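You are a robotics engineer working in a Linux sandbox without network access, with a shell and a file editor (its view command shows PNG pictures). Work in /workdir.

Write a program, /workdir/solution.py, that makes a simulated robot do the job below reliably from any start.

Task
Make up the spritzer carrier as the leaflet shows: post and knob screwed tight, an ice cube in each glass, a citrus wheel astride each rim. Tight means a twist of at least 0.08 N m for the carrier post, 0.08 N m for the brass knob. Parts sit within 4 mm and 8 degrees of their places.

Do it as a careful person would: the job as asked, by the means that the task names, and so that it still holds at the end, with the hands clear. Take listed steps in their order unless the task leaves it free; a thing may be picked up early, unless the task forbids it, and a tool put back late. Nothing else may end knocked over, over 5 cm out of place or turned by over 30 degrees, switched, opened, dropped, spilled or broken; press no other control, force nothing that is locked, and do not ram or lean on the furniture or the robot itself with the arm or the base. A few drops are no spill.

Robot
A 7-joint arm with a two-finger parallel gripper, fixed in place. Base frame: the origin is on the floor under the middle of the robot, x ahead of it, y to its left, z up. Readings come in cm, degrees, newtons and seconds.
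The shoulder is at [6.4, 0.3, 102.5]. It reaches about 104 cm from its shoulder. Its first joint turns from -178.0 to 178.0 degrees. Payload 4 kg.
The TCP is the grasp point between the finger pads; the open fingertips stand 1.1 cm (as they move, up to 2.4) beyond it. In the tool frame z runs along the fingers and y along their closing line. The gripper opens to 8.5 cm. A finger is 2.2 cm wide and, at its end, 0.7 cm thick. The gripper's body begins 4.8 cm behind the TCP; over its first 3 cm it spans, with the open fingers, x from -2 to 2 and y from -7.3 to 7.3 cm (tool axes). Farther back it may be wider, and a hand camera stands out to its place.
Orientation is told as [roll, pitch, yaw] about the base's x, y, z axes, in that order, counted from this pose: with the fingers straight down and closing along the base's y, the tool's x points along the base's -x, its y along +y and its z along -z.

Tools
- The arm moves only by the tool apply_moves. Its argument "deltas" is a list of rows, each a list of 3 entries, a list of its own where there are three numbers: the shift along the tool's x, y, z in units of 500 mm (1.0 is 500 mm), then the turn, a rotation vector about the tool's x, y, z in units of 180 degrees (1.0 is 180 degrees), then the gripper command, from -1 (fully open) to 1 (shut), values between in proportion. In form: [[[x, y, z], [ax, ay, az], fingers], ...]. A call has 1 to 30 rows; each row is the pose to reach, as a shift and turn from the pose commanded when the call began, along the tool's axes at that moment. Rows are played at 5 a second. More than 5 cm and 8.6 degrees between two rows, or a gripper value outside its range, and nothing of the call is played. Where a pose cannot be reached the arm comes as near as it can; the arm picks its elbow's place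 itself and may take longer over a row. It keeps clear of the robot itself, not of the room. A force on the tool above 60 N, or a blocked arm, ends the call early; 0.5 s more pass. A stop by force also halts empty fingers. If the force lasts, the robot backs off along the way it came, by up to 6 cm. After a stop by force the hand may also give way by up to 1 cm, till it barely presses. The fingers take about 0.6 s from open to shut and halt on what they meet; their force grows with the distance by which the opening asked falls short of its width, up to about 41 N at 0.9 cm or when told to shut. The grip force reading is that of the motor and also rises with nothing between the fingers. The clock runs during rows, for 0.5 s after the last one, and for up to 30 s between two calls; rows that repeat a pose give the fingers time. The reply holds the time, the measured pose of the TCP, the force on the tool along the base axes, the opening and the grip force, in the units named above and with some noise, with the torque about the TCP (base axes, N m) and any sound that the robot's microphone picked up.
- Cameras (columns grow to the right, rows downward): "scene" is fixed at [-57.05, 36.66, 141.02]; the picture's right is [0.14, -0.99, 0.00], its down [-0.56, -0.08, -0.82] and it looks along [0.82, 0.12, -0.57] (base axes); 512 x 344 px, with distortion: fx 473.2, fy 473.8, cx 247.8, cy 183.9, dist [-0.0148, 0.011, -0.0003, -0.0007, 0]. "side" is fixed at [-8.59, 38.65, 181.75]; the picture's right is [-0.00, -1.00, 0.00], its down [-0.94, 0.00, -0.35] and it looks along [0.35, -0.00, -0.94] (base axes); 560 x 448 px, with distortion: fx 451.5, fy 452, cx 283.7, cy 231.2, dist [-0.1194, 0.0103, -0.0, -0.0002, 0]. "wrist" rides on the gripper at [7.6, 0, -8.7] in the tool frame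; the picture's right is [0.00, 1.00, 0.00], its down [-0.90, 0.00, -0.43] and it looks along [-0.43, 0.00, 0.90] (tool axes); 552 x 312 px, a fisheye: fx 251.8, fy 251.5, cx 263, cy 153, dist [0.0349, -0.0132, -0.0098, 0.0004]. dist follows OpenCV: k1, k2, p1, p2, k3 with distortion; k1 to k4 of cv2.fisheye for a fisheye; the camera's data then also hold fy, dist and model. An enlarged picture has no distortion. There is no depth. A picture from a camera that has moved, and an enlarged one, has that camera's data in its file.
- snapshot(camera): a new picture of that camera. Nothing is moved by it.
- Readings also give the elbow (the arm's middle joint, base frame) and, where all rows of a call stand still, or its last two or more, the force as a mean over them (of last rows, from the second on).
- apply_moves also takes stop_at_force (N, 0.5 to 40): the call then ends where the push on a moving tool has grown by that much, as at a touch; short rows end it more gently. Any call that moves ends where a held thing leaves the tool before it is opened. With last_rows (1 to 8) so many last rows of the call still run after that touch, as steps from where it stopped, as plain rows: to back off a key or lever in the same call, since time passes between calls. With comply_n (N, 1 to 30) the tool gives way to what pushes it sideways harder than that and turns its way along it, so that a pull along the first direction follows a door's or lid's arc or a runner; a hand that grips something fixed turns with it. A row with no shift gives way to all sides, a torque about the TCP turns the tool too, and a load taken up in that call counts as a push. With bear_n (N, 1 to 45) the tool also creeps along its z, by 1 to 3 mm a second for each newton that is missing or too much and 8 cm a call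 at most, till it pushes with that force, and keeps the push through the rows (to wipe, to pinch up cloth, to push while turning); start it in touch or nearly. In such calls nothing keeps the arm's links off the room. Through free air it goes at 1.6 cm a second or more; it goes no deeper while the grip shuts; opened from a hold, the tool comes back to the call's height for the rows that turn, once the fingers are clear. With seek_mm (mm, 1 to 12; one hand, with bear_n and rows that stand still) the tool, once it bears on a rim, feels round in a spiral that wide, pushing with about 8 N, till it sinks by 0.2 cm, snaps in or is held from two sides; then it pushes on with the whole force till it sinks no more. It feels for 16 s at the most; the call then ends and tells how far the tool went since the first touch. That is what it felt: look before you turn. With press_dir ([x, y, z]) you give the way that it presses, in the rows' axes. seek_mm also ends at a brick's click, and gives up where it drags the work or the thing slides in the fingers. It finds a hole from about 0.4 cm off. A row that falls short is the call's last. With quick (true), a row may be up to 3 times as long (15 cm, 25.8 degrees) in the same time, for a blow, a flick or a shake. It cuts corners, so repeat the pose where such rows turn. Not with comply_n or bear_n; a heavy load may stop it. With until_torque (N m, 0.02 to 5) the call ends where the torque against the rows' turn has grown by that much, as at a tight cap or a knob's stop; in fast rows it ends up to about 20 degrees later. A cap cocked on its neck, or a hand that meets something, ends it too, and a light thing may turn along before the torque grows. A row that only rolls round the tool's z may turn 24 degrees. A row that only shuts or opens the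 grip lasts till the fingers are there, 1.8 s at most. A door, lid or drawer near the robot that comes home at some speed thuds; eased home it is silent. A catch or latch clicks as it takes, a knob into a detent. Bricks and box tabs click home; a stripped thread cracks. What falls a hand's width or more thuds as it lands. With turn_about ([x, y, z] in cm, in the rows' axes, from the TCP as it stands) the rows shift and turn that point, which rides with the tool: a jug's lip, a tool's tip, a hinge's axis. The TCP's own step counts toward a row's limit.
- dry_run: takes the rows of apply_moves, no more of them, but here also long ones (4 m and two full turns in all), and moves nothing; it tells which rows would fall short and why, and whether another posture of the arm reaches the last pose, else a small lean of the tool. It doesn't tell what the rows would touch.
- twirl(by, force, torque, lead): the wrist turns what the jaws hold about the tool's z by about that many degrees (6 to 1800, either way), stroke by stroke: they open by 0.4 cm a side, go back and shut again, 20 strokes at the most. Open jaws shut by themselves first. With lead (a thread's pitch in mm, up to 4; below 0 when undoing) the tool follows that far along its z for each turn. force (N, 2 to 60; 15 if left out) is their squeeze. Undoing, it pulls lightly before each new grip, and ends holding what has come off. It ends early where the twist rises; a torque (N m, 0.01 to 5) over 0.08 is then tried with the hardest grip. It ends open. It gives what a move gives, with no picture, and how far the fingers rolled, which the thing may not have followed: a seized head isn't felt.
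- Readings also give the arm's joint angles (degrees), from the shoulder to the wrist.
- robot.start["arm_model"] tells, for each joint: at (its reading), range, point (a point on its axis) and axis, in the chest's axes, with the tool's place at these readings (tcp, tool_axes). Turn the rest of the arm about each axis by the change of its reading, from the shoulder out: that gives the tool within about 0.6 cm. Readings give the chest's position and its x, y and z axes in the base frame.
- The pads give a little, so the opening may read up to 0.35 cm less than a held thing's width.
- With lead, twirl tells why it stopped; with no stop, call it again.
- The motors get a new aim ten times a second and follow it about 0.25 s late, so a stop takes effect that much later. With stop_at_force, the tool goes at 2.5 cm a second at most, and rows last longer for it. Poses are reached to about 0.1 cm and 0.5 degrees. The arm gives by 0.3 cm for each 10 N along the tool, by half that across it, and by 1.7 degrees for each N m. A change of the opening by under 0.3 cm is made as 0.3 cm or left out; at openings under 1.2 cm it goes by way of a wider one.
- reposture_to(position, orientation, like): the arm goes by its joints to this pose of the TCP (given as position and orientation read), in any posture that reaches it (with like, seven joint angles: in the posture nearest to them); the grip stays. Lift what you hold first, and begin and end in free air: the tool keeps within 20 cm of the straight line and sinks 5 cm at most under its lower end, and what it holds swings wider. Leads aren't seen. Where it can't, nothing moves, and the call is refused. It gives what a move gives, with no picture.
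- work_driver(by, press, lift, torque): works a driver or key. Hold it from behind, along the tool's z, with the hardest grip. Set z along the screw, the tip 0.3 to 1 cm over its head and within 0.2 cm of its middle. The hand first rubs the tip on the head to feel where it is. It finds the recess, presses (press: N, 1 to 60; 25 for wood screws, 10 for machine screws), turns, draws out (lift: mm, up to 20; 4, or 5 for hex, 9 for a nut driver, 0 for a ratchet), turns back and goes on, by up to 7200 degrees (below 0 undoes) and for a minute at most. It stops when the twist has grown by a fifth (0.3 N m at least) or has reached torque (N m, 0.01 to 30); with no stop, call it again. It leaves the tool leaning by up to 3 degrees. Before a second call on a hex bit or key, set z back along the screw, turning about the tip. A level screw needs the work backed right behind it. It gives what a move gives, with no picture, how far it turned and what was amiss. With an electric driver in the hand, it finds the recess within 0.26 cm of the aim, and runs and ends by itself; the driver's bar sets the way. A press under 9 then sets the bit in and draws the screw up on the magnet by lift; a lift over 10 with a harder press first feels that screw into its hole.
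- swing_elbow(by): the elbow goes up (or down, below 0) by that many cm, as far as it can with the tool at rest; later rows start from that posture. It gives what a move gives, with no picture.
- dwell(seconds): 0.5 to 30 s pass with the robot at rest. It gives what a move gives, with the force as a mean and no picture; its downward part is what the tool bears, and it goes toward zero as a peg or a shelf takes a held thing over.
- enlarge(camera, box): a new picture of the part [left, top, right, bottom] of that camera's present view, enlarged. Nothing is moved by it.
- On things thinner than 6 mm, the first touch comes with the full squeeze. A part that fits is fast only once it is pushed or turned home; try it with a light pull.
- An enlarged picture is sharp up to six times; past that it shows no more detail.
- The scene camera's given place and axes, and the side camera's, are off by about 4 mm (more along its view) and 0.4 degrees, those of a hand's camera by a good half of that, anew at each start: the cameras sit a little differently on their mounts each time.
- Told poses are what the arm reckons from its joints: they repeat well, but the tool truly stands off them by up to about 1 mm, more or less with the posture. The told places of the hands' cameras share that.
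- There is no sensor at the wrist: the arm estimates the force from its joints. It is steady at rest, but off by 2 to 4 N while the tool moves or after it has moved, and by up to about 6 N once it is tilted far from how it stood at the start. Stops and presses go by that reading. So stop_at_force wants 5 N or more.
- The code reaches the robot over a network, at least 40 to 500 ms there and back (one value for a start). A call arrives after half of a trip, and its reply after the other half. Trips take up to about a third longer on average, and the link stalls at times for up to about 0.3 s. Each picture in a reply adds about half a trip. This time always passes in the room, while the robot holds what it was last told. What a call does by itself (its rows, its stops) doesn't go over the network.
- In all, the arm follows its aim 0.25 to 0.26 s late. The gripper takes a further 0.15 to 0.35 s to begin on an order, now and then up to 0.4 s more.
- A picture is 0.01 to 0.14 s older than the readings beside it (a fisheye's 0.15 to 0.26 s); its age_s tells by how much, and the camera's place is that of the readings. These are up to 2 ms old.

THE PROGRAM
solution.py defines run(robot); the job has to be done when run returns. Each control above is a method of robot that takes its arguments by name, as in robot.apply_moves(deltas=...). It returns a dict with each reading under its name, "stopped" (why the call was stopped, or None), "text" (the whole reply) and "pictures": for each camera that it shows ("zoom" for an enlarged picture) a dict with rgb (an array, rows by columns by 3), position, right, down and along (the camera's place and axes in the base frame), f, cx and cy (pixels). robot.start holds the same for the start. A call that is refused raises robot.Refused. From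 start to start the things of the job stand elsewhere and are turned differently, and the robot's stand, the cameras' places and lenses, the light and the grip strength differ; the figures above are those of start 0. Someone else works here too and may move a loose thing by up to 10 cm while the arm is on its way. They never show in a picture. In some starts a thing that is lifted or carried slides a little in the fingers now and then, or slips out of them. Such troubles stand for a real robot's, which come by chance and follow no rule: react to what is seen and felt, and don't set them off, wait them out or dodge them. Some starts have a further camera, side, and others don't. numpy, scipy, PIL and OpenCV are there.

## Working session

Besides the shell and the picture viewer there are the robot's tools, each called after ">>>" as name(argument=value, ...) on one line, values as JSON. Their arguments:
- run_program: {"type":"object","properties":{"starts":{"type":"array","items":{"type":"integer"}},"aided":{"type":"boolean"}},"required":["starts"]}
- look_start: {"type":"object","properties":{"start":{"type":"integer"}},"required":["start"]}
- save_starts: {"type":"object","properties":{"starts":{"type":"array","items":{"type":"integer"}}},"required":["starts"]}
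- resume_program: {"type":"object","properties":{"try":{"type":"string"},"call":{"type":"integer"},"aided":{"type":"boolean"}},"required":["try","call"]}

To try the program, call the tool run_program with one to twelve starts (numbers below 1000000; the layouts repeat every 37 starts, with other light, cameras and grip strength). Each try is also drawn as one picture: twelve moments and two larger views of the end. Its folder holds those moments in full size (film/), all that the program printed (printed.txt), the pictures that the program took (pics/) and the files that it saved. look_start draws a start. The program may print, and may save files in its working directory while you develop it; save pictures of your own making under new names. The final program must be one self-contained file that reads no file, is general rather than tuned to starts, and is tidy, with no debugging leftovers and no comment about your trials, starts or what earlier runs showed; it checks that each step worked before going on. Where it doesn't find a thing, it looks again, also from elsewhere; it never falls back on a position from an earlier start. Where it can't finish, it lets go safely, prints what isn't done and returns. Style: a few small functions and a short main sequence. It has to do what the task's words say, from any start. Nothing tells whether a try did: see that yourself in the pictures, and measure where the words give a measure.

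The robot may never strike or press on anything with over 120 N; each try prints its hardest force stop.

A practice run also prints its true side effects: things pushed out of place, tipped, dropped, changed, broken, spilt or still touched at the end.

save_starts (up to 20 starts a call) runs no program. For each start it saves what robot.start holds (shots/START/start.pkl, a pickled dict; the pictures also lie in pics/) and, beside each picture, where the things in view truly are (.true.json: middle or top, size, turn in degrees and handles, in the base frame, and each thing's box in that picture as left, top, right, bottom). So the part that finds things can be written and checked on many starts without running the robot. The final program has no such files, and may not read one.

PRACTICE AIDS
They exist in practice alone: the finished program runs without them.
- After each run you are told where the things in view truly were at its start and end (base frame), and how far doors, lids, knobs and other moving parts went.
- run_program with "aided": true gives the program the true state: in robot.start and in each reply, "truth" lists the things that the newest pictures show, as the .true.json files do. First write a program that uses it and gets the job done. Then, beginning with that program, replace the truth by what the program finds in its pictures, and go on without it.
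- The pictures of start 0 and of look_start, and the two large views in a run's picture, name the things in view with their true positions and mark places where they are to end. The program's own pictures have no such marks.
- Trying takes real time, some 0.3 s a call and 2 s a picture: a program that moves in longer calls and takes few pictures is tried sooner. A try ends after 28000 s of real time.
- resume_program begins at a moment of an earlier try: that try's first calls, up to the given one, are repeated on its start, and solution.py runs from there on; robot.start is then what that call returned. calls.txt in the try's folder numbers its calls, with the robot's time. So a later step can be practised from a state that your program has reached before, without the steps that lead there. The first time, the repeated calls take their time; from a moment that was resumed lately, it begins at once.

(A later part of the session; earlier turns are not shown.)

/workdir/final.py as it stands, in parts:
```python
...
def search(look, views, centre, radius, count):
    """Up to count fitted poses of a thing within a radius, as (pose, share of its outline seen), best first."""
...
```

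>>> run_program(starts=[84,86,88,89,90,92])

```text
start 84: the program ran to its end; ended at 1193 s after 450 calls; force stops 0; side effects: none; picture: runs/050_start84/film.png
truly, at the start (base frame, cm): spritzer carrier middle [50.8, 37.2, 76.0], turned -46.0 degrees; spritzer glass middle [19.5, 58.1, 78.2], turned -54.0 degrees; berry ice cube middle [50.7, 14.2, 75.9], turned -64.0 degrees; lime wheel middle [66.1, 29.5, 76.9], turned 32.0 degrees; spritzer glass middle [22.7, 48.1, 78.2], turned -118.0 degrees; berry ice cube middle [53.9, 9.1, 75.9], turned -60.0 degrees; lemon wheel middle [68.8, 25.1, 76.9], turned 32.0 degrees; spritzer glass middle [34.5, 44.6, 78.2], turned 177.0 degrees; berry ice cube middle [55.8, 17.4, 75.9], turned -56.0 degrees; lime wheel middle [71.5, 20.6, 76.9], turned 32.0 degrees; spritzer glass middle [32.6, 58.1, 78.2], turned -149.0 degrees; berry ice cube middle [59.0, 12.3, 75.9], turned -52.0 degrees; lemon wheel middle [74.3, 16.2, 76.9], turned 32.0 degrees; carrier post middle [44.4, 59.7, 75.4], turned -44.0 degrees; brass knob middle [28.3, 39.0, 75.6], turned 49.0 degrees; ice dish middle [54.8, 13.3, 74.6], turned -58.0 degrees
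truly, at the end (base frame, cm): spritzer carrier middle [50.8, 37.3, 76.0], turned -47.0 degrees; spritzer glass middle [58.4, 37.1, 79.4], turned 80.0 degrees; berry ice cube middle [50.4, 29.5, 77.5], turned -137.0 degrees; lime wheel middle [61.2, 36.9, 83.0], turned -2.0 degrees; spritzer glass middle [43.3, 37.5, 79.4], turned 32.0 degrees; berry ice cube middle [51.1, 45.1, 77.5], turned 133.0 degrees; lemon wheel middle [51.2, 47.6, 83.0], turned 88.0 degrees; spritzer glass middle [50.7, 29.6, 79.4], turned 16.0 degrees; berry ice cube middle [43.1, 37.6, 77.5], turned 43.0 degrees; lime wheel middle [40.5, 37.6, 83.0], turned 178.0 degrees; spritzer glass middle [51.2, 44.9, 79.4], turned 104.0 degrees; berry ice cube middle [58.6, 37.1, 77.5], turned -46.0 degrees; lemon wheel middle [50.5, 26.9, 83.0], turned -92.0 degrees; carrier post middle [50.8, 37.3, 83.6], turned -176.0 degrees; brass knob middle [50.8, 37.3, 91.0], turned 93.0 degrees; leaflet middle [68.4, 56.4, 87.3], turned -45.0 degrees
14 done 627 s  ['glass:line_up the thing has slipped from the fingers', 'shake_ice', 'shake_ice', 'shake_ice', 'shake_ice', 'turn_ice'] c 0.12/0 c 0.25/-0 c 0.10/1 c 0.22/-2 w 0.05/-0 w 0.06/-0 w 0.02/-0 w 0.02/0

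start 86: the program ran to its end; ended at 1000 s after 345 calls; force stops 0; side effects: none; picture: runs/050_start86/film.png
truly, at the start (base frame, cm): spritzer carrier middle [27.3, 41.4, 76.0], turned 140.0 degrees; spritzer glass middle [46.4, 55.4, 78.2], turned -78.0 degrees; berry ice cube middle [40.9, 23.4, 75.9], turned -54.0 degrees; lime wheel middle [52.6, 43.9, 76.9], turned 33.0 degrees; spritzer glass middle [14.2, 55.5, 78.2], turned 149.0 degrees; berry ice cube middle [44.9, 19.0, 75.9], turned -50.0 degrees; lemon wheel middle [55.5, 39.5, 76.9], turned 33.0 degrees; spritzer glass middle [35.5, 65.6, 78.2], turned -127.0 degrees; berry ice cube middle [45.3, 27.4, 75.9], turned -46.0 degrees; lime wheel middle [58.3, 35.2, 76.9], turned 33.0 degrees; spritzer glass middle [36.2, 82.8, 78.2], turned 171.0 degrees; berry ice cube middle [49.3, 23.0, 75.9], turned -42.0 degrees; lemon wheel middle [61.2, 30.8, 76.9], turned 33.0 degrees; carrier post middle [21.8, 76.8, 75.4], turned -28.0 degrees; brass knob middle [38.6, 50.8, 75.6], turned 126.0 degrees; ice dish middle [45.1, 23.2, 74.6], turned -48.0 degrees
truly, at the end (base frame, cm): spritzer carrier middle [27.2, 41.5, 76.0], turned 138.0 degrees; spritzer glass middle [34.8, 42.0, 79.4], turned 45.0 degrees; berry ice cube middle [27.6, 33.9, 77.5], turned 47.0 degrees; lime wheel middle [16.8, 40.8, 83.0], turned -177.0 degrees; spritzer glass middle [26.8, 49.1, 79.4], turned 108.0 degrees; berry ice cube middle [26.8, 49.0, 77.5], turned -131.0 degrees; lemon wheel middle [27.8, 31.1, 83.0], turned -86.0 degrees; spritzer glass middle [19.5, 41.1, 79.4], turned 163.0 degrees; berry ice cube middle [19.6, 41.2, 77.5], turned -42.0 degrees; lime wheel middle [37.5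, 42.0, 83.0], turned 3.0 degrees; spritzer glass middle [27.6, 33.9, 79.4], turned -142.0 degrees; berry ice cube middle [34.8, 41.9, 77.5], turned -42.0 degrees; lemon wheel middle [26.6, 51.8, 83.0], turned 93.0 degrees; carrier post middle [27.2, 41.5, 83.6], turned -72.0 degrees; brass knob middle [27.2, 41.5, 91.0], turned -138.0 degrees; ice dish middle [45.1, 23.2, 74.6], turned -48.0 degrees
14 done 500 s  ['glass:line_up the arm fell short'] c 0.14/-1 c 0.09/-1 c 0.06/1 c 0.09/-1 w 0.17/-0 w 0.05/0 w 0.09/0 w 0.07/0

start 88: the program ran to its end; ended at 925 s after 322 calls; force stops 0; side effects: none; picture: runs/050_start88/film.png
truly, at the start (base frame, cm): spritzer carrier middle [43.0, 38.3, 76.0], turned -41.0 degrees; spritzer glass middle [18.8, 36.8, 78.2], turned -130.0 degrees; berry ice cube middle [48.9, 15.5, 75.9], turned -49.0 degrees; lime wheel middle [62.3, 32.8, 76.9], turned 31.0 degrees; spritzer glass middle [30.9, 27.4, 78.2], turned 97.0 degrees; berry ice cube middle [53.3, 11.4, 75.9], turned -45.0 degrees; lemon wheel middle [65.0, 28.3, 76.9], turned 31.0 degrees; spritzer glass middle [19.3, 74.1, 78.2], turned 152.0 degrees; berry ice cube middle [53.0, 19.9, 75.9], turned -41.0 degrees; lime wheel middle [67.7, 23.9, 76.9], turned 31.0 degrees; spritzer glass middle [6.1, 52.3, 78.2], turned 148.0 degrees; berry ice cube middle [57.4, 15.7, 75.9], turned -37.0 degrees; lemon wheel middle [70.4, 19.4, 76.9], turned 31.0 degrees; carrier post middle [29.4, 54.9, 75.4], turned -88.0 degrees; brass knob middle [10.3, 42.7, 75.6], turned -2.0 degrees; ice dish middle [53.2, 15.6, 74.6], turned -43.0 degrees
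truly, at the end (base frame, cm): spritzer carrier middle [43.0, 38.2, 76.0], turned -44.0 degrees; spritzer glass middle [50.6, 38.3, 79.4], turned 9.0 degrees; berry ice cube middle [43.1, 30.6, 77.5], turned 49.0 degrees; lime wheel middle [53.4, 38.3, 83.0], turned 1.0 degrees; spritzer glass middle [35.4, 38.2, 79.4], turned 145.0 degrees; berry ice cube middle [50.4, 38.3, 77.5], turned -47.0 degrees; lemon wheel middle [42.9, 48.5, 83.0], turned 91.0 degrees; spritzer glass middle [43.2, 30.6, 79.4], turned 108.0 degrees; berry ice cube middle [35.3, 38.1, 77.5], turned -132.0 degrees; lime wheel middle [32.6, 38.1, 83.0], turned -180.0 degrees; spritzer glass middle [42.9, 45.8, 79.4], turned 104.0 degrees; berry ice cube middle [43.0, 45.9, 77.5], turned -130.0 degrees; lemon wheel middle [43.2, 27.9, 83.0], turned -89.0 degrees; carrier post middle [43.0, 38.2, 83.6], turned 140.0 degrees; brass knob middle [43.0, 38.2, 91.0], turned 19.0 degrees; leaflet middle [59.4, 58.6, 87.3], turned -46.0 degrees
14 done 455 s  ['shake_ice'] c 0.04/2 c 0.11/3 c 0.28/-2 c 0.05/5 w 0.02/-1 w 0.11/0 w 0.07/0 w 0.06/0

start 89: the program ran to its end; ended at 1251 s after 440 calls; force stops 0; side effects: none; picture: runs/050_start89/film.png
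truly, at the start (base frame, cm): spritzer carrier middle [42.9, 44.5, 76.0], turned -3.0 degrees; spritzer glass middle [34.8, 25.8, 78.2], turned -127.0 degrees; berry ice cube middle [52.5, 18.3, 75.9], turned -33.0 degrees; lime wheel middle [62.3, 35.5, 76.9], turned 45.0 degrees; spritzer glass middle [14.1, 48.3, 78.2], turned -150.0 degrees; berry ice cube middle [57.9, 15.6, 75.9], turned -29.0 degrees; lemon wheel middle [66.0, 31.8, 76.9], turned 45.0 degrees; spritzer glass middle [23.0, 37.1, 78.2], turned 78.0 degrees; berry ice cube middle [55.3, 23.7, 75.9], turned -25.0 degrees; lime wheel middle [69.7, 28.1, 76.9], turned 45.0 degrees; spritzer glass middle [31.9, 66.3, 78.2], turned -125.0 degrees; berry ice cube middle [60.6, 21.0, 75.9], turned -21.0 degrees; lemon wheel middle [73.3, 24.4, 76.9], turned 45.0 degrees; carrier post middle [17.4, 65.0, 75.4], turned 114.0 degrees; brass knob middle [27.5, 59.7, 75.6], turned 123.0 degrees; ice dish middle [56.6, 19.7, 74.6], turned -27.0 degrees
truly, at the end (base frame, cm): spritzer carrier middle [42.9, 44.6, 76.0], turned -7.0 degrees; spritzer glass middle [47.6, 38.7, 79.4], turned -42.0 degrees; berry ice cube middle [47.6, 38.6, 77.5], turned -94.0 degrees; lime wheel middle [51.0, 51.1, 83.0], turned 38.0 degrees; spritzer glass middle [48.9, 49.3, 79.4], turned -66.0 degrees; berry ice cube middle [38.4, 50.6, 77.5], turned 173.0 degrees; lemon wheel middle [36.5, 52.7, 83.0], turned 128.0 degrees; spritzer glass middle [38.1, 50.6, 79.4], turned -108.0 degrees; berry ice cube middle [37.0, 39.9, 77.5], turned -6.0 degrees; lime wheel middle [34.8, 38.2, 83.0], turned 39.0 degrees; spritzer glass middle [37.0, 39.9, 79.4], turned -179.0 degrees; berry ice cube middle [49.0, 49.4, 77.5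], turned -3.0 degrees; lemon wheel middle [49.3, 36.5, 83.0], turned -51.0 degrees; carrier post middle [42.9, 44.6, 83.6], turned 165.0 degrees; brass knob middle [42.9, 44.6, 91.0], turned -153.0 degrees; leaflet middle [67.7, 56.6, 87.3], turned -45.0 degrees
14 done 611 s  ['shake_ice', 'shake_ice', 'shake_ice', 'shake_ice', 'shake_ice', 'shake_ice', 'turn_ice'] c 0.13/1 c 0.02/3 c 0.14/4 c 0.23/-0 w 0.04/0 w 0.05/0 w 0.04/-0 w 0.08/-0

start 90: the program ran to its end; ended at 1494 s after 579 calls; force stops 0; side effects: none; picture: runs/050_start90/film.png
truly, at the start (base frame, cm): spritzer carrier middle [41.1, 30.8, 76.0], turned -153.0 degrees; spritzer glass middle [14.9, 48.6, 78.2], turned 133.0 degrees; berry ice cube middle [52.7, 12.5, 75.9], turned -49.0 degrees; lime wheel middle [64.7, 25.1, 76.9], turned 64.0 degrees; spritzer glass middle [22.3, 69.8, 78.2], turned -48.0 degrees; berry ice cube middle [57.1, 8.4, 75.9], turned -45.0 degrees; lemon wheel middle [69.4, 22.8, 76.9], turned 64.0 degrees; spritzer glass middle [55.9, 43.0, 78.2], turned 151.0 degrees; berry ice cube middle [56.8, 16.9, 75.9], turned -41.0 degrees; lime wheel middle [74.1, 20.5, 76.9], turned 64.0 degrees; spritzer glass middle [29.2, 50.9, 78.2], turned -118.0 degrees; berry ice cube middle [61.2, 12.8, 75.9], turned -37.0 degrees; lemon wheel middle [78.7, 18.2, 76.9], turned 64.0 degrees; carrier post middle [42.6, 62.5, 75.4], turned 134.0 degrees; brass knob middle [44.1, 50.5, 75.6], turned 134.0 degrees; ice dish middle [56.9, 12.6, 74.6], turned -43.0 degrees
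truly, at the end (base frame, cm): spritzer carrier middle [41.1, 30.9, 76.0], turned -153.0 degrees; spritzer glass middle [43.5, 38.2, 79.4], turned 165.0 degrees; berry ice cube middle [33.9, 33.2, 77.5], turned 27.0 degrees; lime wheel middle [37.9, 21.0, 83.0], turned 72.0 degrees; spritzer glass middle [38.8, 23.7, 79.4], turned -29.0 degrees; berry ice cube middle [48.4, 28.5, 77.5], turned 117.0 degrees; lemon wheel middle [51.0, 27.7, 83.0], turned -18.0 degrees; spritzer glass middle [33.8, 33.3, 79.4], turned -108.0 degrees; berry ice cube middle [38.7, 23.7, 77.5], turned 27.0 degrees; lime wheel middle [44.3, 40.8, 83.0], turned 72.0 degrees; spritzer glass middle [48.4, 28.6, 79.4], turned -140.0 degrees; berry ice cube middle [43.3, 38.4, 77.5], turned -63.0 degrees; lemon wheel middle [31.2, 34.0, 83.0], turned -18.0 degrees; carrier post middle [41.1, 30.9, 83.6], turned -71.0 degrees; brass knob middle [41.1, 30.9, 91.0], turned -118.0 degrees; ice dish middle [56.9, 12.6, 74.6], turned -43.0 degrees
14 done 799 s  ['shake_ice', 'turn_ice', 'shake_ice', 'shake_ice', 'shake_ice', 'shake_ice', 'turn_ice', 'shake_ice', 'shake_ice', 'shake_ice', 'shake_ice', 'turn_ice', 'lime wheel:line_up the thing has slipped from the fingers', 'make_room'] c 0.27/0 c 0.09/1 c 0.15/-1 c 0.09/1 w 0.02/0 w 0.11/0 w 0.05/0 w 0.04/0

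start 92: the program ran to its end; ended at 1170 s after 385 calls; force stops 0; side effects: none; picture: runs/050_start92/film.png
truly, at the start (base frame, cm): spritzer carrier middle [28.9, 28.7, 76.0], turned -136.0 degrees; spritzer glass middle [27.7, 53.1, 78.2], turned 164.0 degrees; berry ice cube middle [39.8, 10.0, 75.9], turned -35.0 degrees; lime wheel middle [50.6, 26.7, 76.9], turned 51.0 degrees; spritzer glass middle [6.8, 44.6, 78.2], turned -165.0 degrees; berry ice cube middle [45.0, 7.1, 75.9], turned -31.0 degrees; lemon wheel middle [54.6, 23.4, 76.9], turned 51.0 degrees; spritzer glass middle [43.1, 40.3, 78.2], turned -139.0 degrees; berry ice cube middle [42.7, 15.2, 75.9], turned -27.0 degrees; lime wheel middle [58.6, 20.1, 76.9], turned 51.0 degrees; spritzer glass middle [8.5, 64.2, 78.2], turned -6.0 degrees; berry ice cube middle [48.0, 12.3, 75.9], turned -23.0 degrees; lemon wheel middle [62.7, 16.9, 76.9], turned 51.0 degrees; carrier post middle [19.1, 48.7, 75.4], turned -46.0 degrees; brass knob middle [15.8, 39.3, 75.6], turned -82.0 degrees; garnish holder middle [56.6, 21.8, 75.8], turned -39.0 degrees
truly, at the end (base frame, cm): spritzer carrier middle [28.7, 28.7, 76.0], turned -136.0 degrees; spritzer glass middle [21.1, 28.8, 79.4], turned 119.0 degrees; berry ice cube middle [28.6, 21.1, 77.5], turned -43.0 degrees; lime wheel middle [28.8, 39.1, 83.0], turned 89.0 degrees; spritzer glass middle [28.9, 36.3, 79.4], turned 149.0 degrees; berry ice cube middle [21.2, 28.8, 77.5], turned -46.0 degrees; lemon wheel middle [39.1, 28.5, 83.0], turned -1.0 degrees; spritzer glass middle [36.3, 28.7, 79.4], turned -178.0 degrees; berry ice cube middle [36.4, 28.7, 77.5], turned -136.0 degrees; lime wheel middle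 [28.6, 18.3, 83.0], turned -91.0 degrees; spritzer glass middle [28.6, 21.0, 79.4], turned -52.0 degrees; berry ice cube middle [28.6, 36.2, 77.5], turned 49.0 degrees; lemon wheel middle [18.5, 28.9, 83.0], turned 180.0 degrees; carrier post middle [28.7, 28.7, 83.6], turned 163.0 degrees; brass knob middle [28.7, 28.7, 91.0], turned 50.0 degrees; ice dish middle [43.9, 11.1, 74.6], turned -29.0 degrees
14 done 558 s  ['knob:close_on the arm fell short', 'shake_ice', 'shake_ice', 'turn_ice'] c 0.24/5 c 0.05/1 c 0.04/3 c 0.13/2 w 0.06/-0 w 0.07/0 w 0.05/-0 w 0.07/-0
```

```bash
cd /workdir; cat > tmp/cubes.py <<'E'
import sys,re
for run in sys.argv[1:]:
    out=[];cur=None;last=None
    for l in open('/workdir/runs/%s/log.txt'%run):
        if '====' in l:
            cur=[] if '= cube' in l else None
            if cur is not None: out.append(cur); last='drop'
        if cur is None: continue
        if l.strip() in('shake_ice','turn_ice'): last=l.strip()[0]
        m=re.search(r'judge cube.*off \[([^\]]*)\]',l)
        if m and last and l.startswith(' '):
            v=[float(x) for x in m.group(1).split()]; cur.append('%s(%.2f,%.2f,%.0f)'%(last[0],v[0],v[1],v[5])); last=None
    print(run[4:]); [print('   ',' '.join(c)) for c in out if c]
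E
python3 tmp/cubes.py $(ls runs | grep ^050); grep -h "TROUBLE" -B4 runs/050_start{84,86,90,92}/log.txt | sed 's/; the comm.*//' | cut -c1-200
```

```text
start84
    d(-0.01,-0.09,1)
    d(0.74,-0.01,1) s(0.19,-0.11,-0)
    d(-0.29,-0.26,7) s(0.38,0.35,7) s(0.42,0.29,7) s(0.08,0.23,7) t(0.08,0.21,0)
    d(0.14,0.03,0)
start86
    d(0.00,0.10,1)
    d(0.06,0.02,0)
    d(-0.01,-0.16,-1)
    d(0.11,0.07,-0)
start88
    d(-0.09,-0.50,5) s(-0.02,-0.02,5)
    d(0.17,0.21,-3)
    d(0.09,0.00,3)
    d(-0.06,0.03,0)
start89
    d(0.17,0.37,4) s(-0.02,-0.72,4) s(0.09,-0.44,4) s(-0.08,-0.09,4)
    d(-0.21,-0.02,-0)
    d(0.02,-0.01,3)
    d(-0.68,0.03,-13) s(-0.38,0.18,-16) s(-0.38,0.12,-16) s(-0.09,-0.08,-16) t(-0.13,-0.05,0)
start90
    d(0.04,0.54,-6) s(-0.01,0.24,-6) t(-0.13,0.25,-0)
    d(-0.34,-0.50,44) s(0.51,0.63,-44) s(0.25,0.43,45) s(0.26,0.40,45) s(-0.02,0.01,45) t(-0.09,-0.01,0)
    d(-0.13,0.48,12) s(0.27,-0.60,10) s(0.12,-0.39,10) s(-0.02,-0.32,10) s(0.05,0.01,10) t(-0.06,-0.06,0)
    d(-0.06,0.11,-0)
start92
    d(-0.48,0.07,5) s(-0.23,0.09,5)
    d(-0.05,-0.47,-7) s(0.14,-0.02,-7) t(0.11,0.04,-0)
    d(0.05,-0.04,0)
    d(0.01,-0.01,3)
 #91 apply_m 7  t 438.2 r184 [22.66, 48.2, 85.19] F [1.5, 1.5, -2.6] gap 5.8 29.7 q80,38,15,89,-11,53,-1 
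 put 
  line_up 
   #92 apply_m 19  t 440.0 r185 [22.7, 48.14, 94.33] F [0.1, 2.1, -0.1] gap 0.0 24.3 q80,32,15,82,-8,66,-3 ['stopped in row 4: the held thing left the tool
   TROUBLE in line_up the thing has slipped from the fingers
--
 put 
  line_up 
   #125 apply_m 19  t 543.0 r242 [19.48, 41.02, 102.28] F [-0.1, 1.0, -2.0] gap 5.8 25.7 q96,21,31,87,-6,76,-107 
   #126 apply_m 8  t 545.2 r243 [19.44, 41.26, 86.56] F [-4.0, -1.1, 8.0] gap 5.8 26.1 q92,32,26,102,-12,50,-103 
   TROUBLE in line_up the arm fell short
--
 #430 apply_m 7  t 1176.1 r628 [64.6, 25.0, 84.58] F [-1.6, 0.2, -1.2] gap 0.8 29.8 q17,55,-14,55,12,69,34 
 put 
  line_up 
   #431 apply_m 12  t 1178.1 r629 [56.65, 33.43, 92.93] F [-2.4, -1.6, -0.7] gap 0.0 23.8 q26,47,-15,58,11,76,27 ['heard: thud', 'stopped in row 8: the held thing left the tool
   TROUBLE in line_up the thing has slipped from the fingers
--
  #55 apply_m 8  t 221.9 r97 [22.13, 36.01, 97.11] F [-0.7, 2.2, -1.3] gap 8.52 0.0 q108,71,124,107,-65,117,49 ["out of reach, approached as far as the arm can: row 2 (row 2: the arm would meet the ro
  #56 swing_e  {'by': 30} t 223.1 r97 [22.13, 36.0, 97.1] F [-0.8, 2.1, -1.4] gap 8.52 0.1 q108,71,124,107,-65,117,49 ['out of reach, approached as far as the arm can: row 1']
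  #57 apply_m 7  t 224.2 r97 [21.93, 36.06, 97.11] F [0.1, 0.6, -1.5] gap 8.52 0.1 q108,72,125,107,-65,117,48 ["out of reach, approached as far as the arm can: row 1 (row 1: the arm would meet the rob
  #58 swing_e  {'by': 30} t 225.4 r98 [21.93, 36.06, 97.11] F [0.4, 0.6, -1.5] gap 8.52 0.0 q108,72,125,107,-65,117,48 ['out of reach, approached as far as the arm can: row 1']
  TROUBLE in close_on the arm fell short
```

```bash
cd /workdir; for r in runs/03[5-9]* runs/040*; do echo $r; grep -v "^ *#\|->\|^ *\(put\|line_up\|take\|fill\)" $r/log.txt | cut -c1-150 | head -24; done | head -90; ls tmp/*.py
```

```text
runs/035_start38
runs/036_start38
runs/037_start38
STATE 0 [ 0.19 -0.54 -2.3 ] 33.0 0 0 [ 0.11  0.05  4.16]
STATE 2 [ 0.2  -0.49 -2.3 ] 33.0 2 2 [ 0.15  0.11  4.21]
STATE +5s [ 0.2  -0.49 -2.3 ] 33.0 2 2 [ 0.15  0.11  4.21]
STATE 4 [ 0.25 -0.54 -2.29] 33.0 4 4 [ 0.09  0.06  4.22]
STATE +5s [ 0.25 -0.54 -2.29] 33.0 4 4 [ 0.09  0.06  4.22]
STATE 6 [ 0.26 -0.47 -2.29] 33.0 6 6 [ 0.08  0.03  4.23]
STATE +5s [ 0.26 -0.47 -2.29] 33.0 6 6 [ 0.08  0.03  4.23]
STATE 8 [ 0.29 -0.47 -2.28] 33.0 8 8 [ 0.14  0.05  4.25]
STATE +5s [ 0.29 -0.47 -2.28] 33.0 8 8 [ 0.14  0.05  4.25]
STATE 10 [ 0.22 -0.46 -2.26] 33.0 10 10 [ 0.06  0.04  4.22]
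STATE +5s [ 0.22 -0.46 -2.26] 33.0 10 10 [ 0.14 -0.02  4.24]
STATE 12 [ 0.22 -0.44 -2.25] 33.0 12 12 [ 0.18  0.06  4.17]
STATE +5s [ 0.22 -0.44 -2.25] 33.0 12 12 [ 0.18  0.06  4.17]
STATE 15 [ 0.2  -0.28 -2.22] 33.0 15 15 [ 0.14  0.07  4.17]
STATE +5s [ 0.2  -0.28 -2.22] 33.0 15 15 [ 0.14  0.07  4.17]
STATE 18 [-0.31  0.71 -2.19] 30.0 18 18 [ 0.13  0.04  4.15]
STATE +5s [-0.31  0.71 -2.19] 30.0 18 18 [ 0.1   0.05  4.24]
STATE 21 [-0.34  0.62 -2.15] 30.0 21 21 [ 0.13  0.03  4.21]
STATE +5s [-0.34  0.62 -2.15] 30.0 21 21 [ 0.13  0.03  4.21]
real 53.93320870399475
runs/038_start38
STATE 0 true [-0.58  0.05] 33.0 seen [-0.64  0.05] 33 q0.51
STATE (1.5, 8) true [-0.72  0.02] 33.0 seen [-0.66  0.04] 33 q0.49
STATE   moved 0.14
STATE (1.5, 8) true [-0.72  0.02] 33.0 seen [-0.69  0.05] 33 q0.50
STATE   moved 0.00
STATE (1.5, 10) true [ 0.06  0.08] 33.0 seen [ 0.14  0.01] 33 q0.52
STATE   moved 0.78
STATE (1.5, 10) true [ 0.08 -0.06] 33.0 seen [ 0.96  0.08] 39 q0.79
STATE   moved 0.14
STATE (1.5, 11) true [-0.08  0.06] 33.0 seen [ 0.96  0.24] 39 q0.79
STATE   moved 0.20
STATE (1.5, 11) true [ 0.16 -0.12] 33.0 seen [ 0.98  0.08] 40 q0.80
STATE   moved 0.30
STATE (1.5, 12) true [-0.1  0.2] 33.0 seen [ 0.9   0.23] 39 q0.78
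STATE   moved 0.41
STATE (1.5, 12) true [ 0.23 -0.54] 34.0 seen [ 1.03 -0.47] 38 q0.65
STATE   moved 0.81
STATE (1.5, 13) true [-0.17  0.62] 35.0 seen [ 0.87 -1.03] 35 q0.31
STATE   moved 1.22
STATE (1.5, 13) true [ 0.03 -0.64] 36.0 seen [ 1.03 -0.58] 39 q0.70
STATE   moved 1.27
STATE (1.5, 14) true [-0.05  0.78] 37.0 seen [ 1.03 -1.15] 41 q0.31
STATE   moved 1.42
STATE (1.5, 14) true [-0.02 -0.72] 39.0 seen [ 1.02 -0.63] 41 q0.65
runs/039_start45
MAP [{'name': 'spritzer carrier', 'centre': [42.3, 36.8, 76.0], 'size': [19.6, 19.6, 4.0], 'yaw': -57.0, 'tilt': 0, 'foot_top_z': [74.0, 78.0]}, {'nam
MAP -0.4 -0.82 -0.81 -0.84 -0.82 -0.81 -0.81 -0.82 -0.84 -0.82
MAP -0.3 -0.81 -0.82 -0.83 -0.81 -0.83 -0.82 -0.83 -0.87 -1.66
MAP -0.2 -1.66 -1.66 -1.66 -1.67 -1.67 -1.65 -1.66 -1.65 -1.67
MAP -0.1 -1.65 -1.69 -1.67 -1.67 -1.66 -1.66 -1.65 -1.68 -1.67
MAP -0.0 -1.67 -1.66 -1.68 -1.69 -1.67 -1.68 -1.66 -1.66 -1.69
MAP 0.1 -1.68 -1.68 -1.68 -1.67 -1.69 -1.67 -1.67 -1.69 -1.67
MAP 0.2 -1.67 -1.67 -1.67 -1.68 -1.69 -1.68 -1.68 -1.67 -1.68
MAP 0.3 -1.68 -1.68 -1.66 -1.67 -1.69 -1.67 -1.68 -1.67 -1.68
MAP 0.4 -1.67 -1.68 -1.68 -1.67 -1.66 -1.65 -1.67 -1.66 -1.65
MAP [{'name': 'spritzer carrier', 'centre': [42.4, 37.3, 77.7], 'size': [19.6, 19.6, 4.0], 'yaw': -54.0, 'tilt': 0, 'foot_top_z': [75.5, 79.8]}, {'nam
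real 167.59366250038147
runs/040_start45
MAP [([42.3, 36.8, 76.0], 0, -57.0), ([42.1, 36.9, 85.6], 1, 144.0)] [ 40.87  37.4   86.74]
MAP [([42.3, 36.8, 76.0], 0, -57.0), ([42.0, 36.9, 84.8], 1, 144.0)] [ 40.85  37.42  85.94]
MAP time: 124.0 | position: [41.31, 37.17, 84.98] | orientation: [-0.2, -42.0, -26.1] | wrist_force: [0.0, -1.2, 1.8] | mean force: [-0.07, -1.33, 6.6
MAP [([42.4, 36.7, 76.0], 0, -57.0), ([42.4, 36.7, 83.9], 0, 142.0)] [ 41.31  37.17  84.98]
MAP time: 140.1 | position: [40.11, 37.63, 84.78] | orientation: [-0.2, -42.7, -28.7] | wrist_force: [-0.1, -4.8, 7.9] | mean force: [1.02, -1.43, 7.9
MAP [([41.3, 37.0, 76.0], 0, -56.0), ([41.3, 37.1, 83.9], 0, 139.0)] [ 40.11  37.63  84.78]
real 15.670424461364746
tmp/arm0.py
tmp/cal.py
tmp/chaos.py
tmp/chk.py
tmp/cubes.py
tmp/d.py
tmp/dev.py
tmp/e1.py
tmp/exp.py
tmp/g.py
tmp/kin.py
tmp/leaf.py
tmp/lib0.py
tmp/mc.py
tmp/mc2.py
tmp/mks.py
tmp/mm.py
tmp/mont.py
tmp/o1.py
tmp/o2.py
tmp/o3.py
tmp/o4.py
tmp/off.py
tmp/pt.py
tmp/rec.py
tmp/s.py
tmp/s38.py
tmp/sub.py
tmp/t.py
tmp/t1.py
tmp/t2.py
tmp/t3.py
tmp/t4.py
tmp/truth.py
tmp/vis0.py
tmp/vt.py
tmp/w.py
tmp/x.py
tmp/x1.py
tmp/x2.py
tmp/x3.py
tmp/x4.py
tmp/x5.py
tmp/x6.py
tmp/x7.py
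tmp/x8.py
tmp/x9.pygrep: runs/035_start38/log.txt: No such file or directory
grep: runs/036_start38/log.txt: No such file or directory
```

```bash
cd /workdir && ls && cat build.sh && wc -l src/*.py && ls runs | tail -5
```

```text
build.sh
final.py
pics
runs
shots
solution.py
src
start0
tmp
#!/bin/sh
cd /workdir; cat src/?_*.py > final.py
if [ "$1" = final ]; then cp final.py solution.py; else cat final.py tmp/dev.py $1 > solution.py; fi
python3 -c "exec(compile(open('solution.py').read(),'s','exec'))" && wc -l final.py
  103 src/a_geom.py
   57 src/b_shapes.py
  254 src/c_vision.py
  289 src/d_plan.py
  114 src/e_arm.py
  290 src/f_scene.py
  361 src/g_job.py
 1468 total
050_start86
050_start88
050_start89
050_start90
050_start92
```

```bash
cd /workdir && cat src/g_job.py
```

```text
# ---------------------------------------------------------------- the job

# Ice would be dented by a full squeeze, so the fingers stop a little under its width; inside a glass the fingers have little room to open.
ICE_GRIP, ICE_RELEASE = 2.45, 3.0
# How far above its place a thing first meets it, how low it is brought, and below what height it is seated.
Entry = namedtuple("Entry", "meets lowest seated")
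ENTRY = {"post": Entry(CARRIER_STUD, 0.1, 0.72), "knob": Entry(POST_STUD, 0.5, 1.3),
         "glass": Entry(DECK - POCKET_FLOOR, -0.2, 0.6), "cube": Entry(GLASS_HEIGHT - GLASS_FLOOR, 5.25, 6.1),
         "wheel": Entry(3.1, 0.05, 0.6)}
PATIENCE = 6


class Job:
    def __init__(self, robot):
        self.arm = Arm(robot)
        self.scene = Scene(self.arm)
        self.held, self.grasp, self.in_hand = None, None, None
        self.ice_tilt = 13.0

    # -- choosing

    def goal(self, place):
        """The pose in which the thing is let go."""
        return raised(self.scene.target(place), ENTRY["cube"].lowest * (place.kind == "cube"))

    def space_for(self, thing, place):
        """The obstacles to a thing's move: all but the thing, what it rests on and the glass that takes it."""
        support = thing.look is LOOKS[thing.kind] and SUPPORTS.get(thing.kind)
        goal = self.goal(place)[:2, 3]
        return self.scene.space(lambda other: other is thing or other.kind == support or (
            thing.kind in SUPPORTS and other.kind == "glass" and norm(other.pose[:2, 3] - goal) < 4))

    def plan(self, thing, source, place):
        return plan_move(self.space_for(thing, place), thing.kind, source, self.goal(place), self.scene.area)

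    def choose(self, place):
        """The loose thing that is easiest to bring to the place, and the plan for it."""
        things = [thing for thing in self.scene.loose if (thing.kind, thing.flavour) == (place.kind, place.flavour)]
        if not things:
            raise Trouble(f"no {place.name} was found")
        best = None, NO_PLAN
        for thing in sorted(things, key=lambda thing: abs(norm(thing.middle - self.arm.shoulder) - 55)):
            best = min(best, (thing, self.plan(thing, thing.pose, place)), key=lambda item: item[1].cost)
            if best[1].cost < 0.5:
                break
        return best if best[0] else self.make_room(things[0], place)

    def make_room(self, wanted, place):
        """A plan that shifts a thing which is hard to get at, or else one of its neighbours."""
        def suits(spot):
            if thing is wanted:
                return self.plan(wanted, spot, place).grasp
            return norm(spot[:3, 3] - wanted.middle) > 20

        for thing in sorted(self.scene.loose, key=lambda thing: norm(thing.middle - wanted.middle)):
            if norm(thing.middle - wanted.middle) < 18 and any(thing.look is look for look in ON_TABLE[thing.kind]):
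                space = self.scene.space(lambda other: other is thing)
                plan = plan_shift(space, thing.kind, thing.pose, self.scene.area, thing.look.rest, suits)
                if plan.grasp:
                    return thing, plan
        raise Trouble(f"the {place.name} is out of reach")

    # -- taking

    def close_on(self, thing, plan):
        arm, grasp = self.arm, plan.grasp
        thing.pose, arm.gap = plan.source, OPEN
        arm.travel(thing.pose @ grasp.tool @ shift(z=-STAND_OFF), self.scene.space())
        self.scene.sight(thing)
        arm.gap = grasp.loose
        arm.move(thing.pose @ grasp.tool @ shift(z=-STAND_OFF + 1.5))
        if arm.feel(thing.pose @ grasp.tool) > 0.4:
            raise Trouble(f"something is in the way of the {thing.kind}")
        self.held, self.grasp, self.in_hand = thing, grasp, inv(arm.at) @ thing.pose
        self.in_hand[1, 3] = 0
        try:
            arm.grip(ICE_GRIP if thing.kind == "cube" else 0)
            self.check_grip()
        except Trouble:
            self.let_go()
            raise
        self.scene.loose = [other for other in self.scene.loose if other is not thing]
        arm.load = apply(self.in_hand, SKINS[thing.kind])

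    def take(self, thing, plan):
        if not plan.grasp:
            raise Trouble(f"the {thing.kind} is out of reach")
        self.close_on(thing, plan)
        self.arm.follow([self.arm.lifted(self.arm.aim, h) for h in np.arange(0.5, 5, 0.75)])
        self.check_grip()

    def holding(self):
        return self.held and self.arm.reply["finger_gap"] > 0.4 and self.arm.reply["grasp_force"] > 1.0

    def check_grip(self):
        if not (self.holding() and -0.45 < self.arm.reply["finger_gap"] - self.grasp.width < 0.3):
            raise Trouble(f"the {self.held.kind} is not in the fingers")

    def measure_held(self, view):
        """See how the thing lies in the fingers now, as it may have slid down or tilted."""
        arm, kind = self.arm, self.held.kind
        pinch = apply(arm.at, [0, 0, finger_tip(self.grasp.width) - self.grasp.bite])
        pivot = shift(*pinch) @ turn("z", bearing(arm.at[:, 1]) - 90)
        spread = {"post": (0.12, 0.03, 0.5, 0.2, 1, 0.2), "glass": (0.1, 0.03, 0.5, 0.2, 1.5, 0.2)
                  }.get(kind, (0.06, 0.03, 0.4, 0.2, 0.5, 0.2))
        pose, share = None, 0.0
        for sunk in (0, 0.6, 1.2, 1.8):
            found = fit(OUTLINES[kind], [view], raised(arm.at @ self.in_hand, -sunk), spread, 0.6, pivot)
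            if found[1] > share + 0.1:
                pose, share = found
        if share < LIKELY:
            raise Trouble(f"the {kind} has slid in the fingers")
        self.in_hand = inv(arm.at) @ pose
        arm.load = apply(self.in_hand, SKINS[kind])

    # -- putting down

    def tool_for(self, pose):
        return pose @ inv(self.in_hand)

    def held_parts(self):
        return [apply(self.arm.at @ self.in_hand, part) for part in SHAPES[self.held.kind]]

    def let_go(self, gap=None):
        self.arm.grip(gap or self.grasp.loose)
        self.held, self.arm.load = None, None

    def withdraw(self):
        self.arm.play([self.arm.lifted(self.arm.aim, h) for h in (0.5, 1.5, 3, 5, 7, 9, 9)])

    def set_aside(self, pose):
        """Put the held thing down, by feel alone if its lie in the fingers cannot be seen."""
        arm, thing = self.arm, self.held
        arm.travel(arm.lifted(self.tool_for(pose), 4), self.scene.space())
        with suppress(Trouble):
            self.measure_held(self.look_at_held())
        arm.feel(self.tool_for(raised(pose, -0.15)), 0.3)
        self.let_go()
        thing.pose = pose
        self.scene.loose.append(thing)
        self.withdraw()

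    def look_at_held(self):
        return self.scene.look(np.vstack(self.held_parts()))

    def line_up(self, place, spin):
        """Bring the held thing just over its place, by what the camera sees of both."""
        arm, scene, kind = self.arm, self.scene, place.kind

        def over(height):
            return self.tool_for(raised(scene.target(place) @ spin, ENTRY[kind].meets + height))

        arm.travel(over(2.5), scene.space())
        self.check_grip()
        scene.track_carrier([arm.picture(scene.carrier.points)], self.held_parts(), slack=0.5)
        if kind in STUDS:
            view = scene.look(np.vstack(self.held_parts() + [apply(scene.carrier.pose, STUDS[kind])]))
            self.measure_held(view)
            pose, share = fit([Outline([STUDS[kind]], "yellow", 0.6)], [view], scene.carrier.pose, (0.1, 0.1, 0, 0, 0, 0), 0.3)
            if share > LIKELY:
                scene.carrier.pose = pose
        else:
            self.measure_held(self.look_at_held())
        arm.move(over(0.6), 1.0)

    def lower(self, place, spin):
        """Lower the held thing till it rests, feeling for the way in if need be; tells whether it is seated."""
        target, entry = self.scene.target(place) @ spin, ENTRY[place.kind]

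        def seated():
            return (self.arm.at @ self.in_hand)[2, 3] - target[2, 3] < entry.seated

        self.arm.feel(self.tool_for(raised(target, entry.lowest)), 0.2)
        if place.kind in ("post", "glass") and not seated():
            self.arm.seek()
        return seated()

    def put(self, place, spin):
        """Put the held thing into its place; the knob is turned a little, till its thread has taken."""
        arm, kind = self.arm, place.kind
        if kind == "knob":
            spin = inv(self.scene.target(place)) @ self.wound_up(self.scene.target(place))
        for _ in range(3):
            self.line_up(place, spin)
            if self.lower(place, spin):
                break
        else:
            raise Trouble(f"the {kind} does not go into its place")
        if kind == "knob":
            arm.play([arm.aim @ turn("z", angle) for angle in (90, 180)], bear_n=5)
        self.let_go({"post": FROM_ABOVE["post"].loose, "cube": ICE_RELEASE}.get(kind))
        place.filled = True
        self.withdraw()

    # -- screwing

    def wound_up(self, pose):
        """The pose turned so that the wrist, holding the thing from above, has room for a long stroke."""
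        return shift(*pose[:3, 3]) @ turn("z", bearing(pose[:3, 3] - self.arm.shoulder) + 80)

    def screw(self, place):
        arm, grasp = self.arm, FROM_ABOVE[place.kind]
        tool = self.wound_up(raised(self.scene.target(place), ENTRY[place.kind].meets / 3)) @ grasp.tool
        arm.gap = grasp.loose
        arm.travel(raised(tool, 6), self.scene.space())
        if arm.feel(tool) > 0.4:
            raise Trouble(f"the {place.kind} does not stand on its stud")
        for _ in range(6):
            place.done = arm.twirl()
            if place.done:
                return self.withdraw()
            arm.follow(arm.between(arm.aim, self.wound_up(arm.at) @ hand(0)))
            arm.raise_elbow()
        raise Trouble(f"the {place.kind} does not get tight")

    # -- correcting

    def handle_glass(self, place, motions):
        """Grip this cube's glass so that the first possible of the motions can follow; returns that motion."""
        glass = Thing("glass", self.scene.target(self.scene.seat(place)), LOOKS["glass"])
        space = self.scene.space(lambda other: norm(other.pose[:2, 3] - glass.pose[:2, 3]) < 4)
        for motion in motions:
            if (plan := plan_handling(space, glass.pose, motion)).grasp:
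                self.close_on(glass, plan)
                return motion
        raise Trouble("the glass is out of reach")

    def turn_ice(self, place):
        """Turn the glass in its pocket, as far as there is room, till the cube is square with the carrier."""
        target = self.scene.target(place)

        def turning(angle, tool):
            return [target @ turn("z", share * angle) @ inv(target) @ tool for share in (0.5, 1)]

        twist = -difference(target, place.seen)[5]
        motion = self.handle_glass(place, [partial(turning, twist / parts) for parts in (1, 2, 3)])
        self.arm.follow(motion(self.arm.aim))
        self.let_go()
        self.withdraw()

    def shake_ice(self, place):
        """Lift the glass, tilt it almost till the cube slides, and jerk that to the middle, some 2 mm at a time."""
        scene, seat = self.scene, self.scene.seat(place)
        slide = (scene.target(place) - place.seen)[:3, 3]

        def shaking(direction, tool):
            lifts = [self.arm.lifted(tool, height) for height in (0.5, 1.5, 3, 4, 4.25, 4.25, 4.25)]
            hinge = shift(*lifts[-1][:3, 3]) @ turn("z", direction)
            jerks = [(1, 0.7), (1, 0), (1, 0)] * int(np.clip(round(norm(slide) / 0.2), 1, 4))
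            steps = [(share, 0) for share in (0.35, 0.65, 0.85, 0.95, 1, 1)] + jerks + [(share, 0) for share in (0.8, 0.4, 0)]
            return lifts + [hinge @ shift(jerk) @ turn("y", share * self.ice_tilt) @ inv(hinge) @ lifts[-1]
                            for share, jerk in steps]

        motion = self.handle_glass(place, [partial(shaking, bearing(slide) + aside) for aside in (0, 30, -30)])
        spin = inv(scene.target(seat)) @ self.held.pose
        self.arm.follow(motion(self.arm.aim))
        self.put(seat, turn("z", bearing(spin[:, 0])))
        self.check(place)
        left = (scene.target(place) - place.seen)[:3, 3] @ slide / (slide @ slide)
        self.ice_tilt += 0.8 * np.clip(left, -1, 1)

    def reseat(self, place):
        thing, place.filled = Thing(place.kind, place.seen, LOOKS[place.kind]), False
        thing.flavour = place.flavour
        self.carry(thing, self.plan(thing, thing.pose, place), place)

    def correct(self, place):
        """Put right a thing that does not sit true; ice may bounce as it lands in its glass."""
        place.corrections += 1
        off = difference(self.scene.target(place), place.seen)
        if place.kind != "cube":
            self.reseat(place)
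        elif norm(off[:3]) < TRUE_ENOUGH:
            self.turn_ice(place)
        else:
            self.shake_ice(place)

    # -- one step

    def carry(self, thing, plan, place):
        """Take the thing to its place, or to the spot on the way there that the plan names."""
        goal = self.goal(place)
        self.take(thing, plan)
        spin = inv(goal) @ plan.target
        if norm(spin[:3, 3]) < 0.01:
            self.put(place, spin)
        else:
            self.set_aside(plan.target)
            thing.look = min(ON_TABLE[thing.kind], key=lambda look: abs(look.rest[2, 2] - thing.pose[2, 2]))

    def bring(self, place):
        for _ in range(6):
            self.carry(*self.choose(place), place)
            if place.filled:
                return
        raise Trouble(f"the {place.name} could not be brought within reach")

    def check(self, place):
        self.scene.inspect([place])
        if not place.filled:
            raise Trouble(f"the {place.name} is not in its place")

    def fill(self, place):
        self.scene.begun.add(place.kind)
        for _ in range(8):
            if not place.filled:
                self.bring(place)
            elif place.kind in STUDS:
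                self.screw(place)
            else:
                self.correct(place)
            self.check(place)
            if place.done:
                return
        raise Trouble(f"the {place.name} does not sit true")

    def next_place(self):
        """The leaflet's order; within a step the far side of the carrier comes first."""
        scene, order = self.scene, list(ENTRY)
        return min(scene.undone(), key=lambda p: (order.index(p.kind), -norm(scene.target(p)[:3, 3] - self.arm.shoulder)))

    def recover(self):
        """Get clear after a trouble. What is still held goes back to where it came from, or else straight down."""
        arm, troubles = self.arm, (Trouble, self.arm.robot.Refused)
        with suppress(*troubles):
            self.withdraw()
        with suppress(*troubles):
            if self.holding():
                self.set_aside(self.held.pose)
        with suppress(*troubles):
            if self.holding():
                arm.feel(raised(arm.aim, TABLE - lowest(arm.aim, arm.gap, arm.load)))
                self.let_go()
                self.withdraw()
        with suppress(*troubles):
            self.held, arm.load = None, None
            arm.grip(OPEN)

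    def stand_clear(self):
        with suppress(Trouble, self.arm.robot.Refused):
            self.arm.play(self.arm.column(self.arm.aim, max(SURVEY_HEIGHT - self.arm.aim[2, 3], 0)))


def run(robot):
    job, setbacks = Job(robot), Counter()
    scene = job.scene
    while scene.undone() and setbacks[len(scene.undone())] < PATIENCE:
        try:
            scene.survey()
            while scene.undone():
                job.fill(job.next_place())
            scene.inspect(scene.places)
        except (Trouble, robot.Refused) as trouble:
            print(f"Looking again: {trouble}.")
            job.recover()
        setbacks[len(scene.undone())] += 1
    job.stand_clear()
    undone = ", ".join(place.name for place in scene.undone())
    print(f"Not done: {undone}." if undone else "The carrier is made up.")
```

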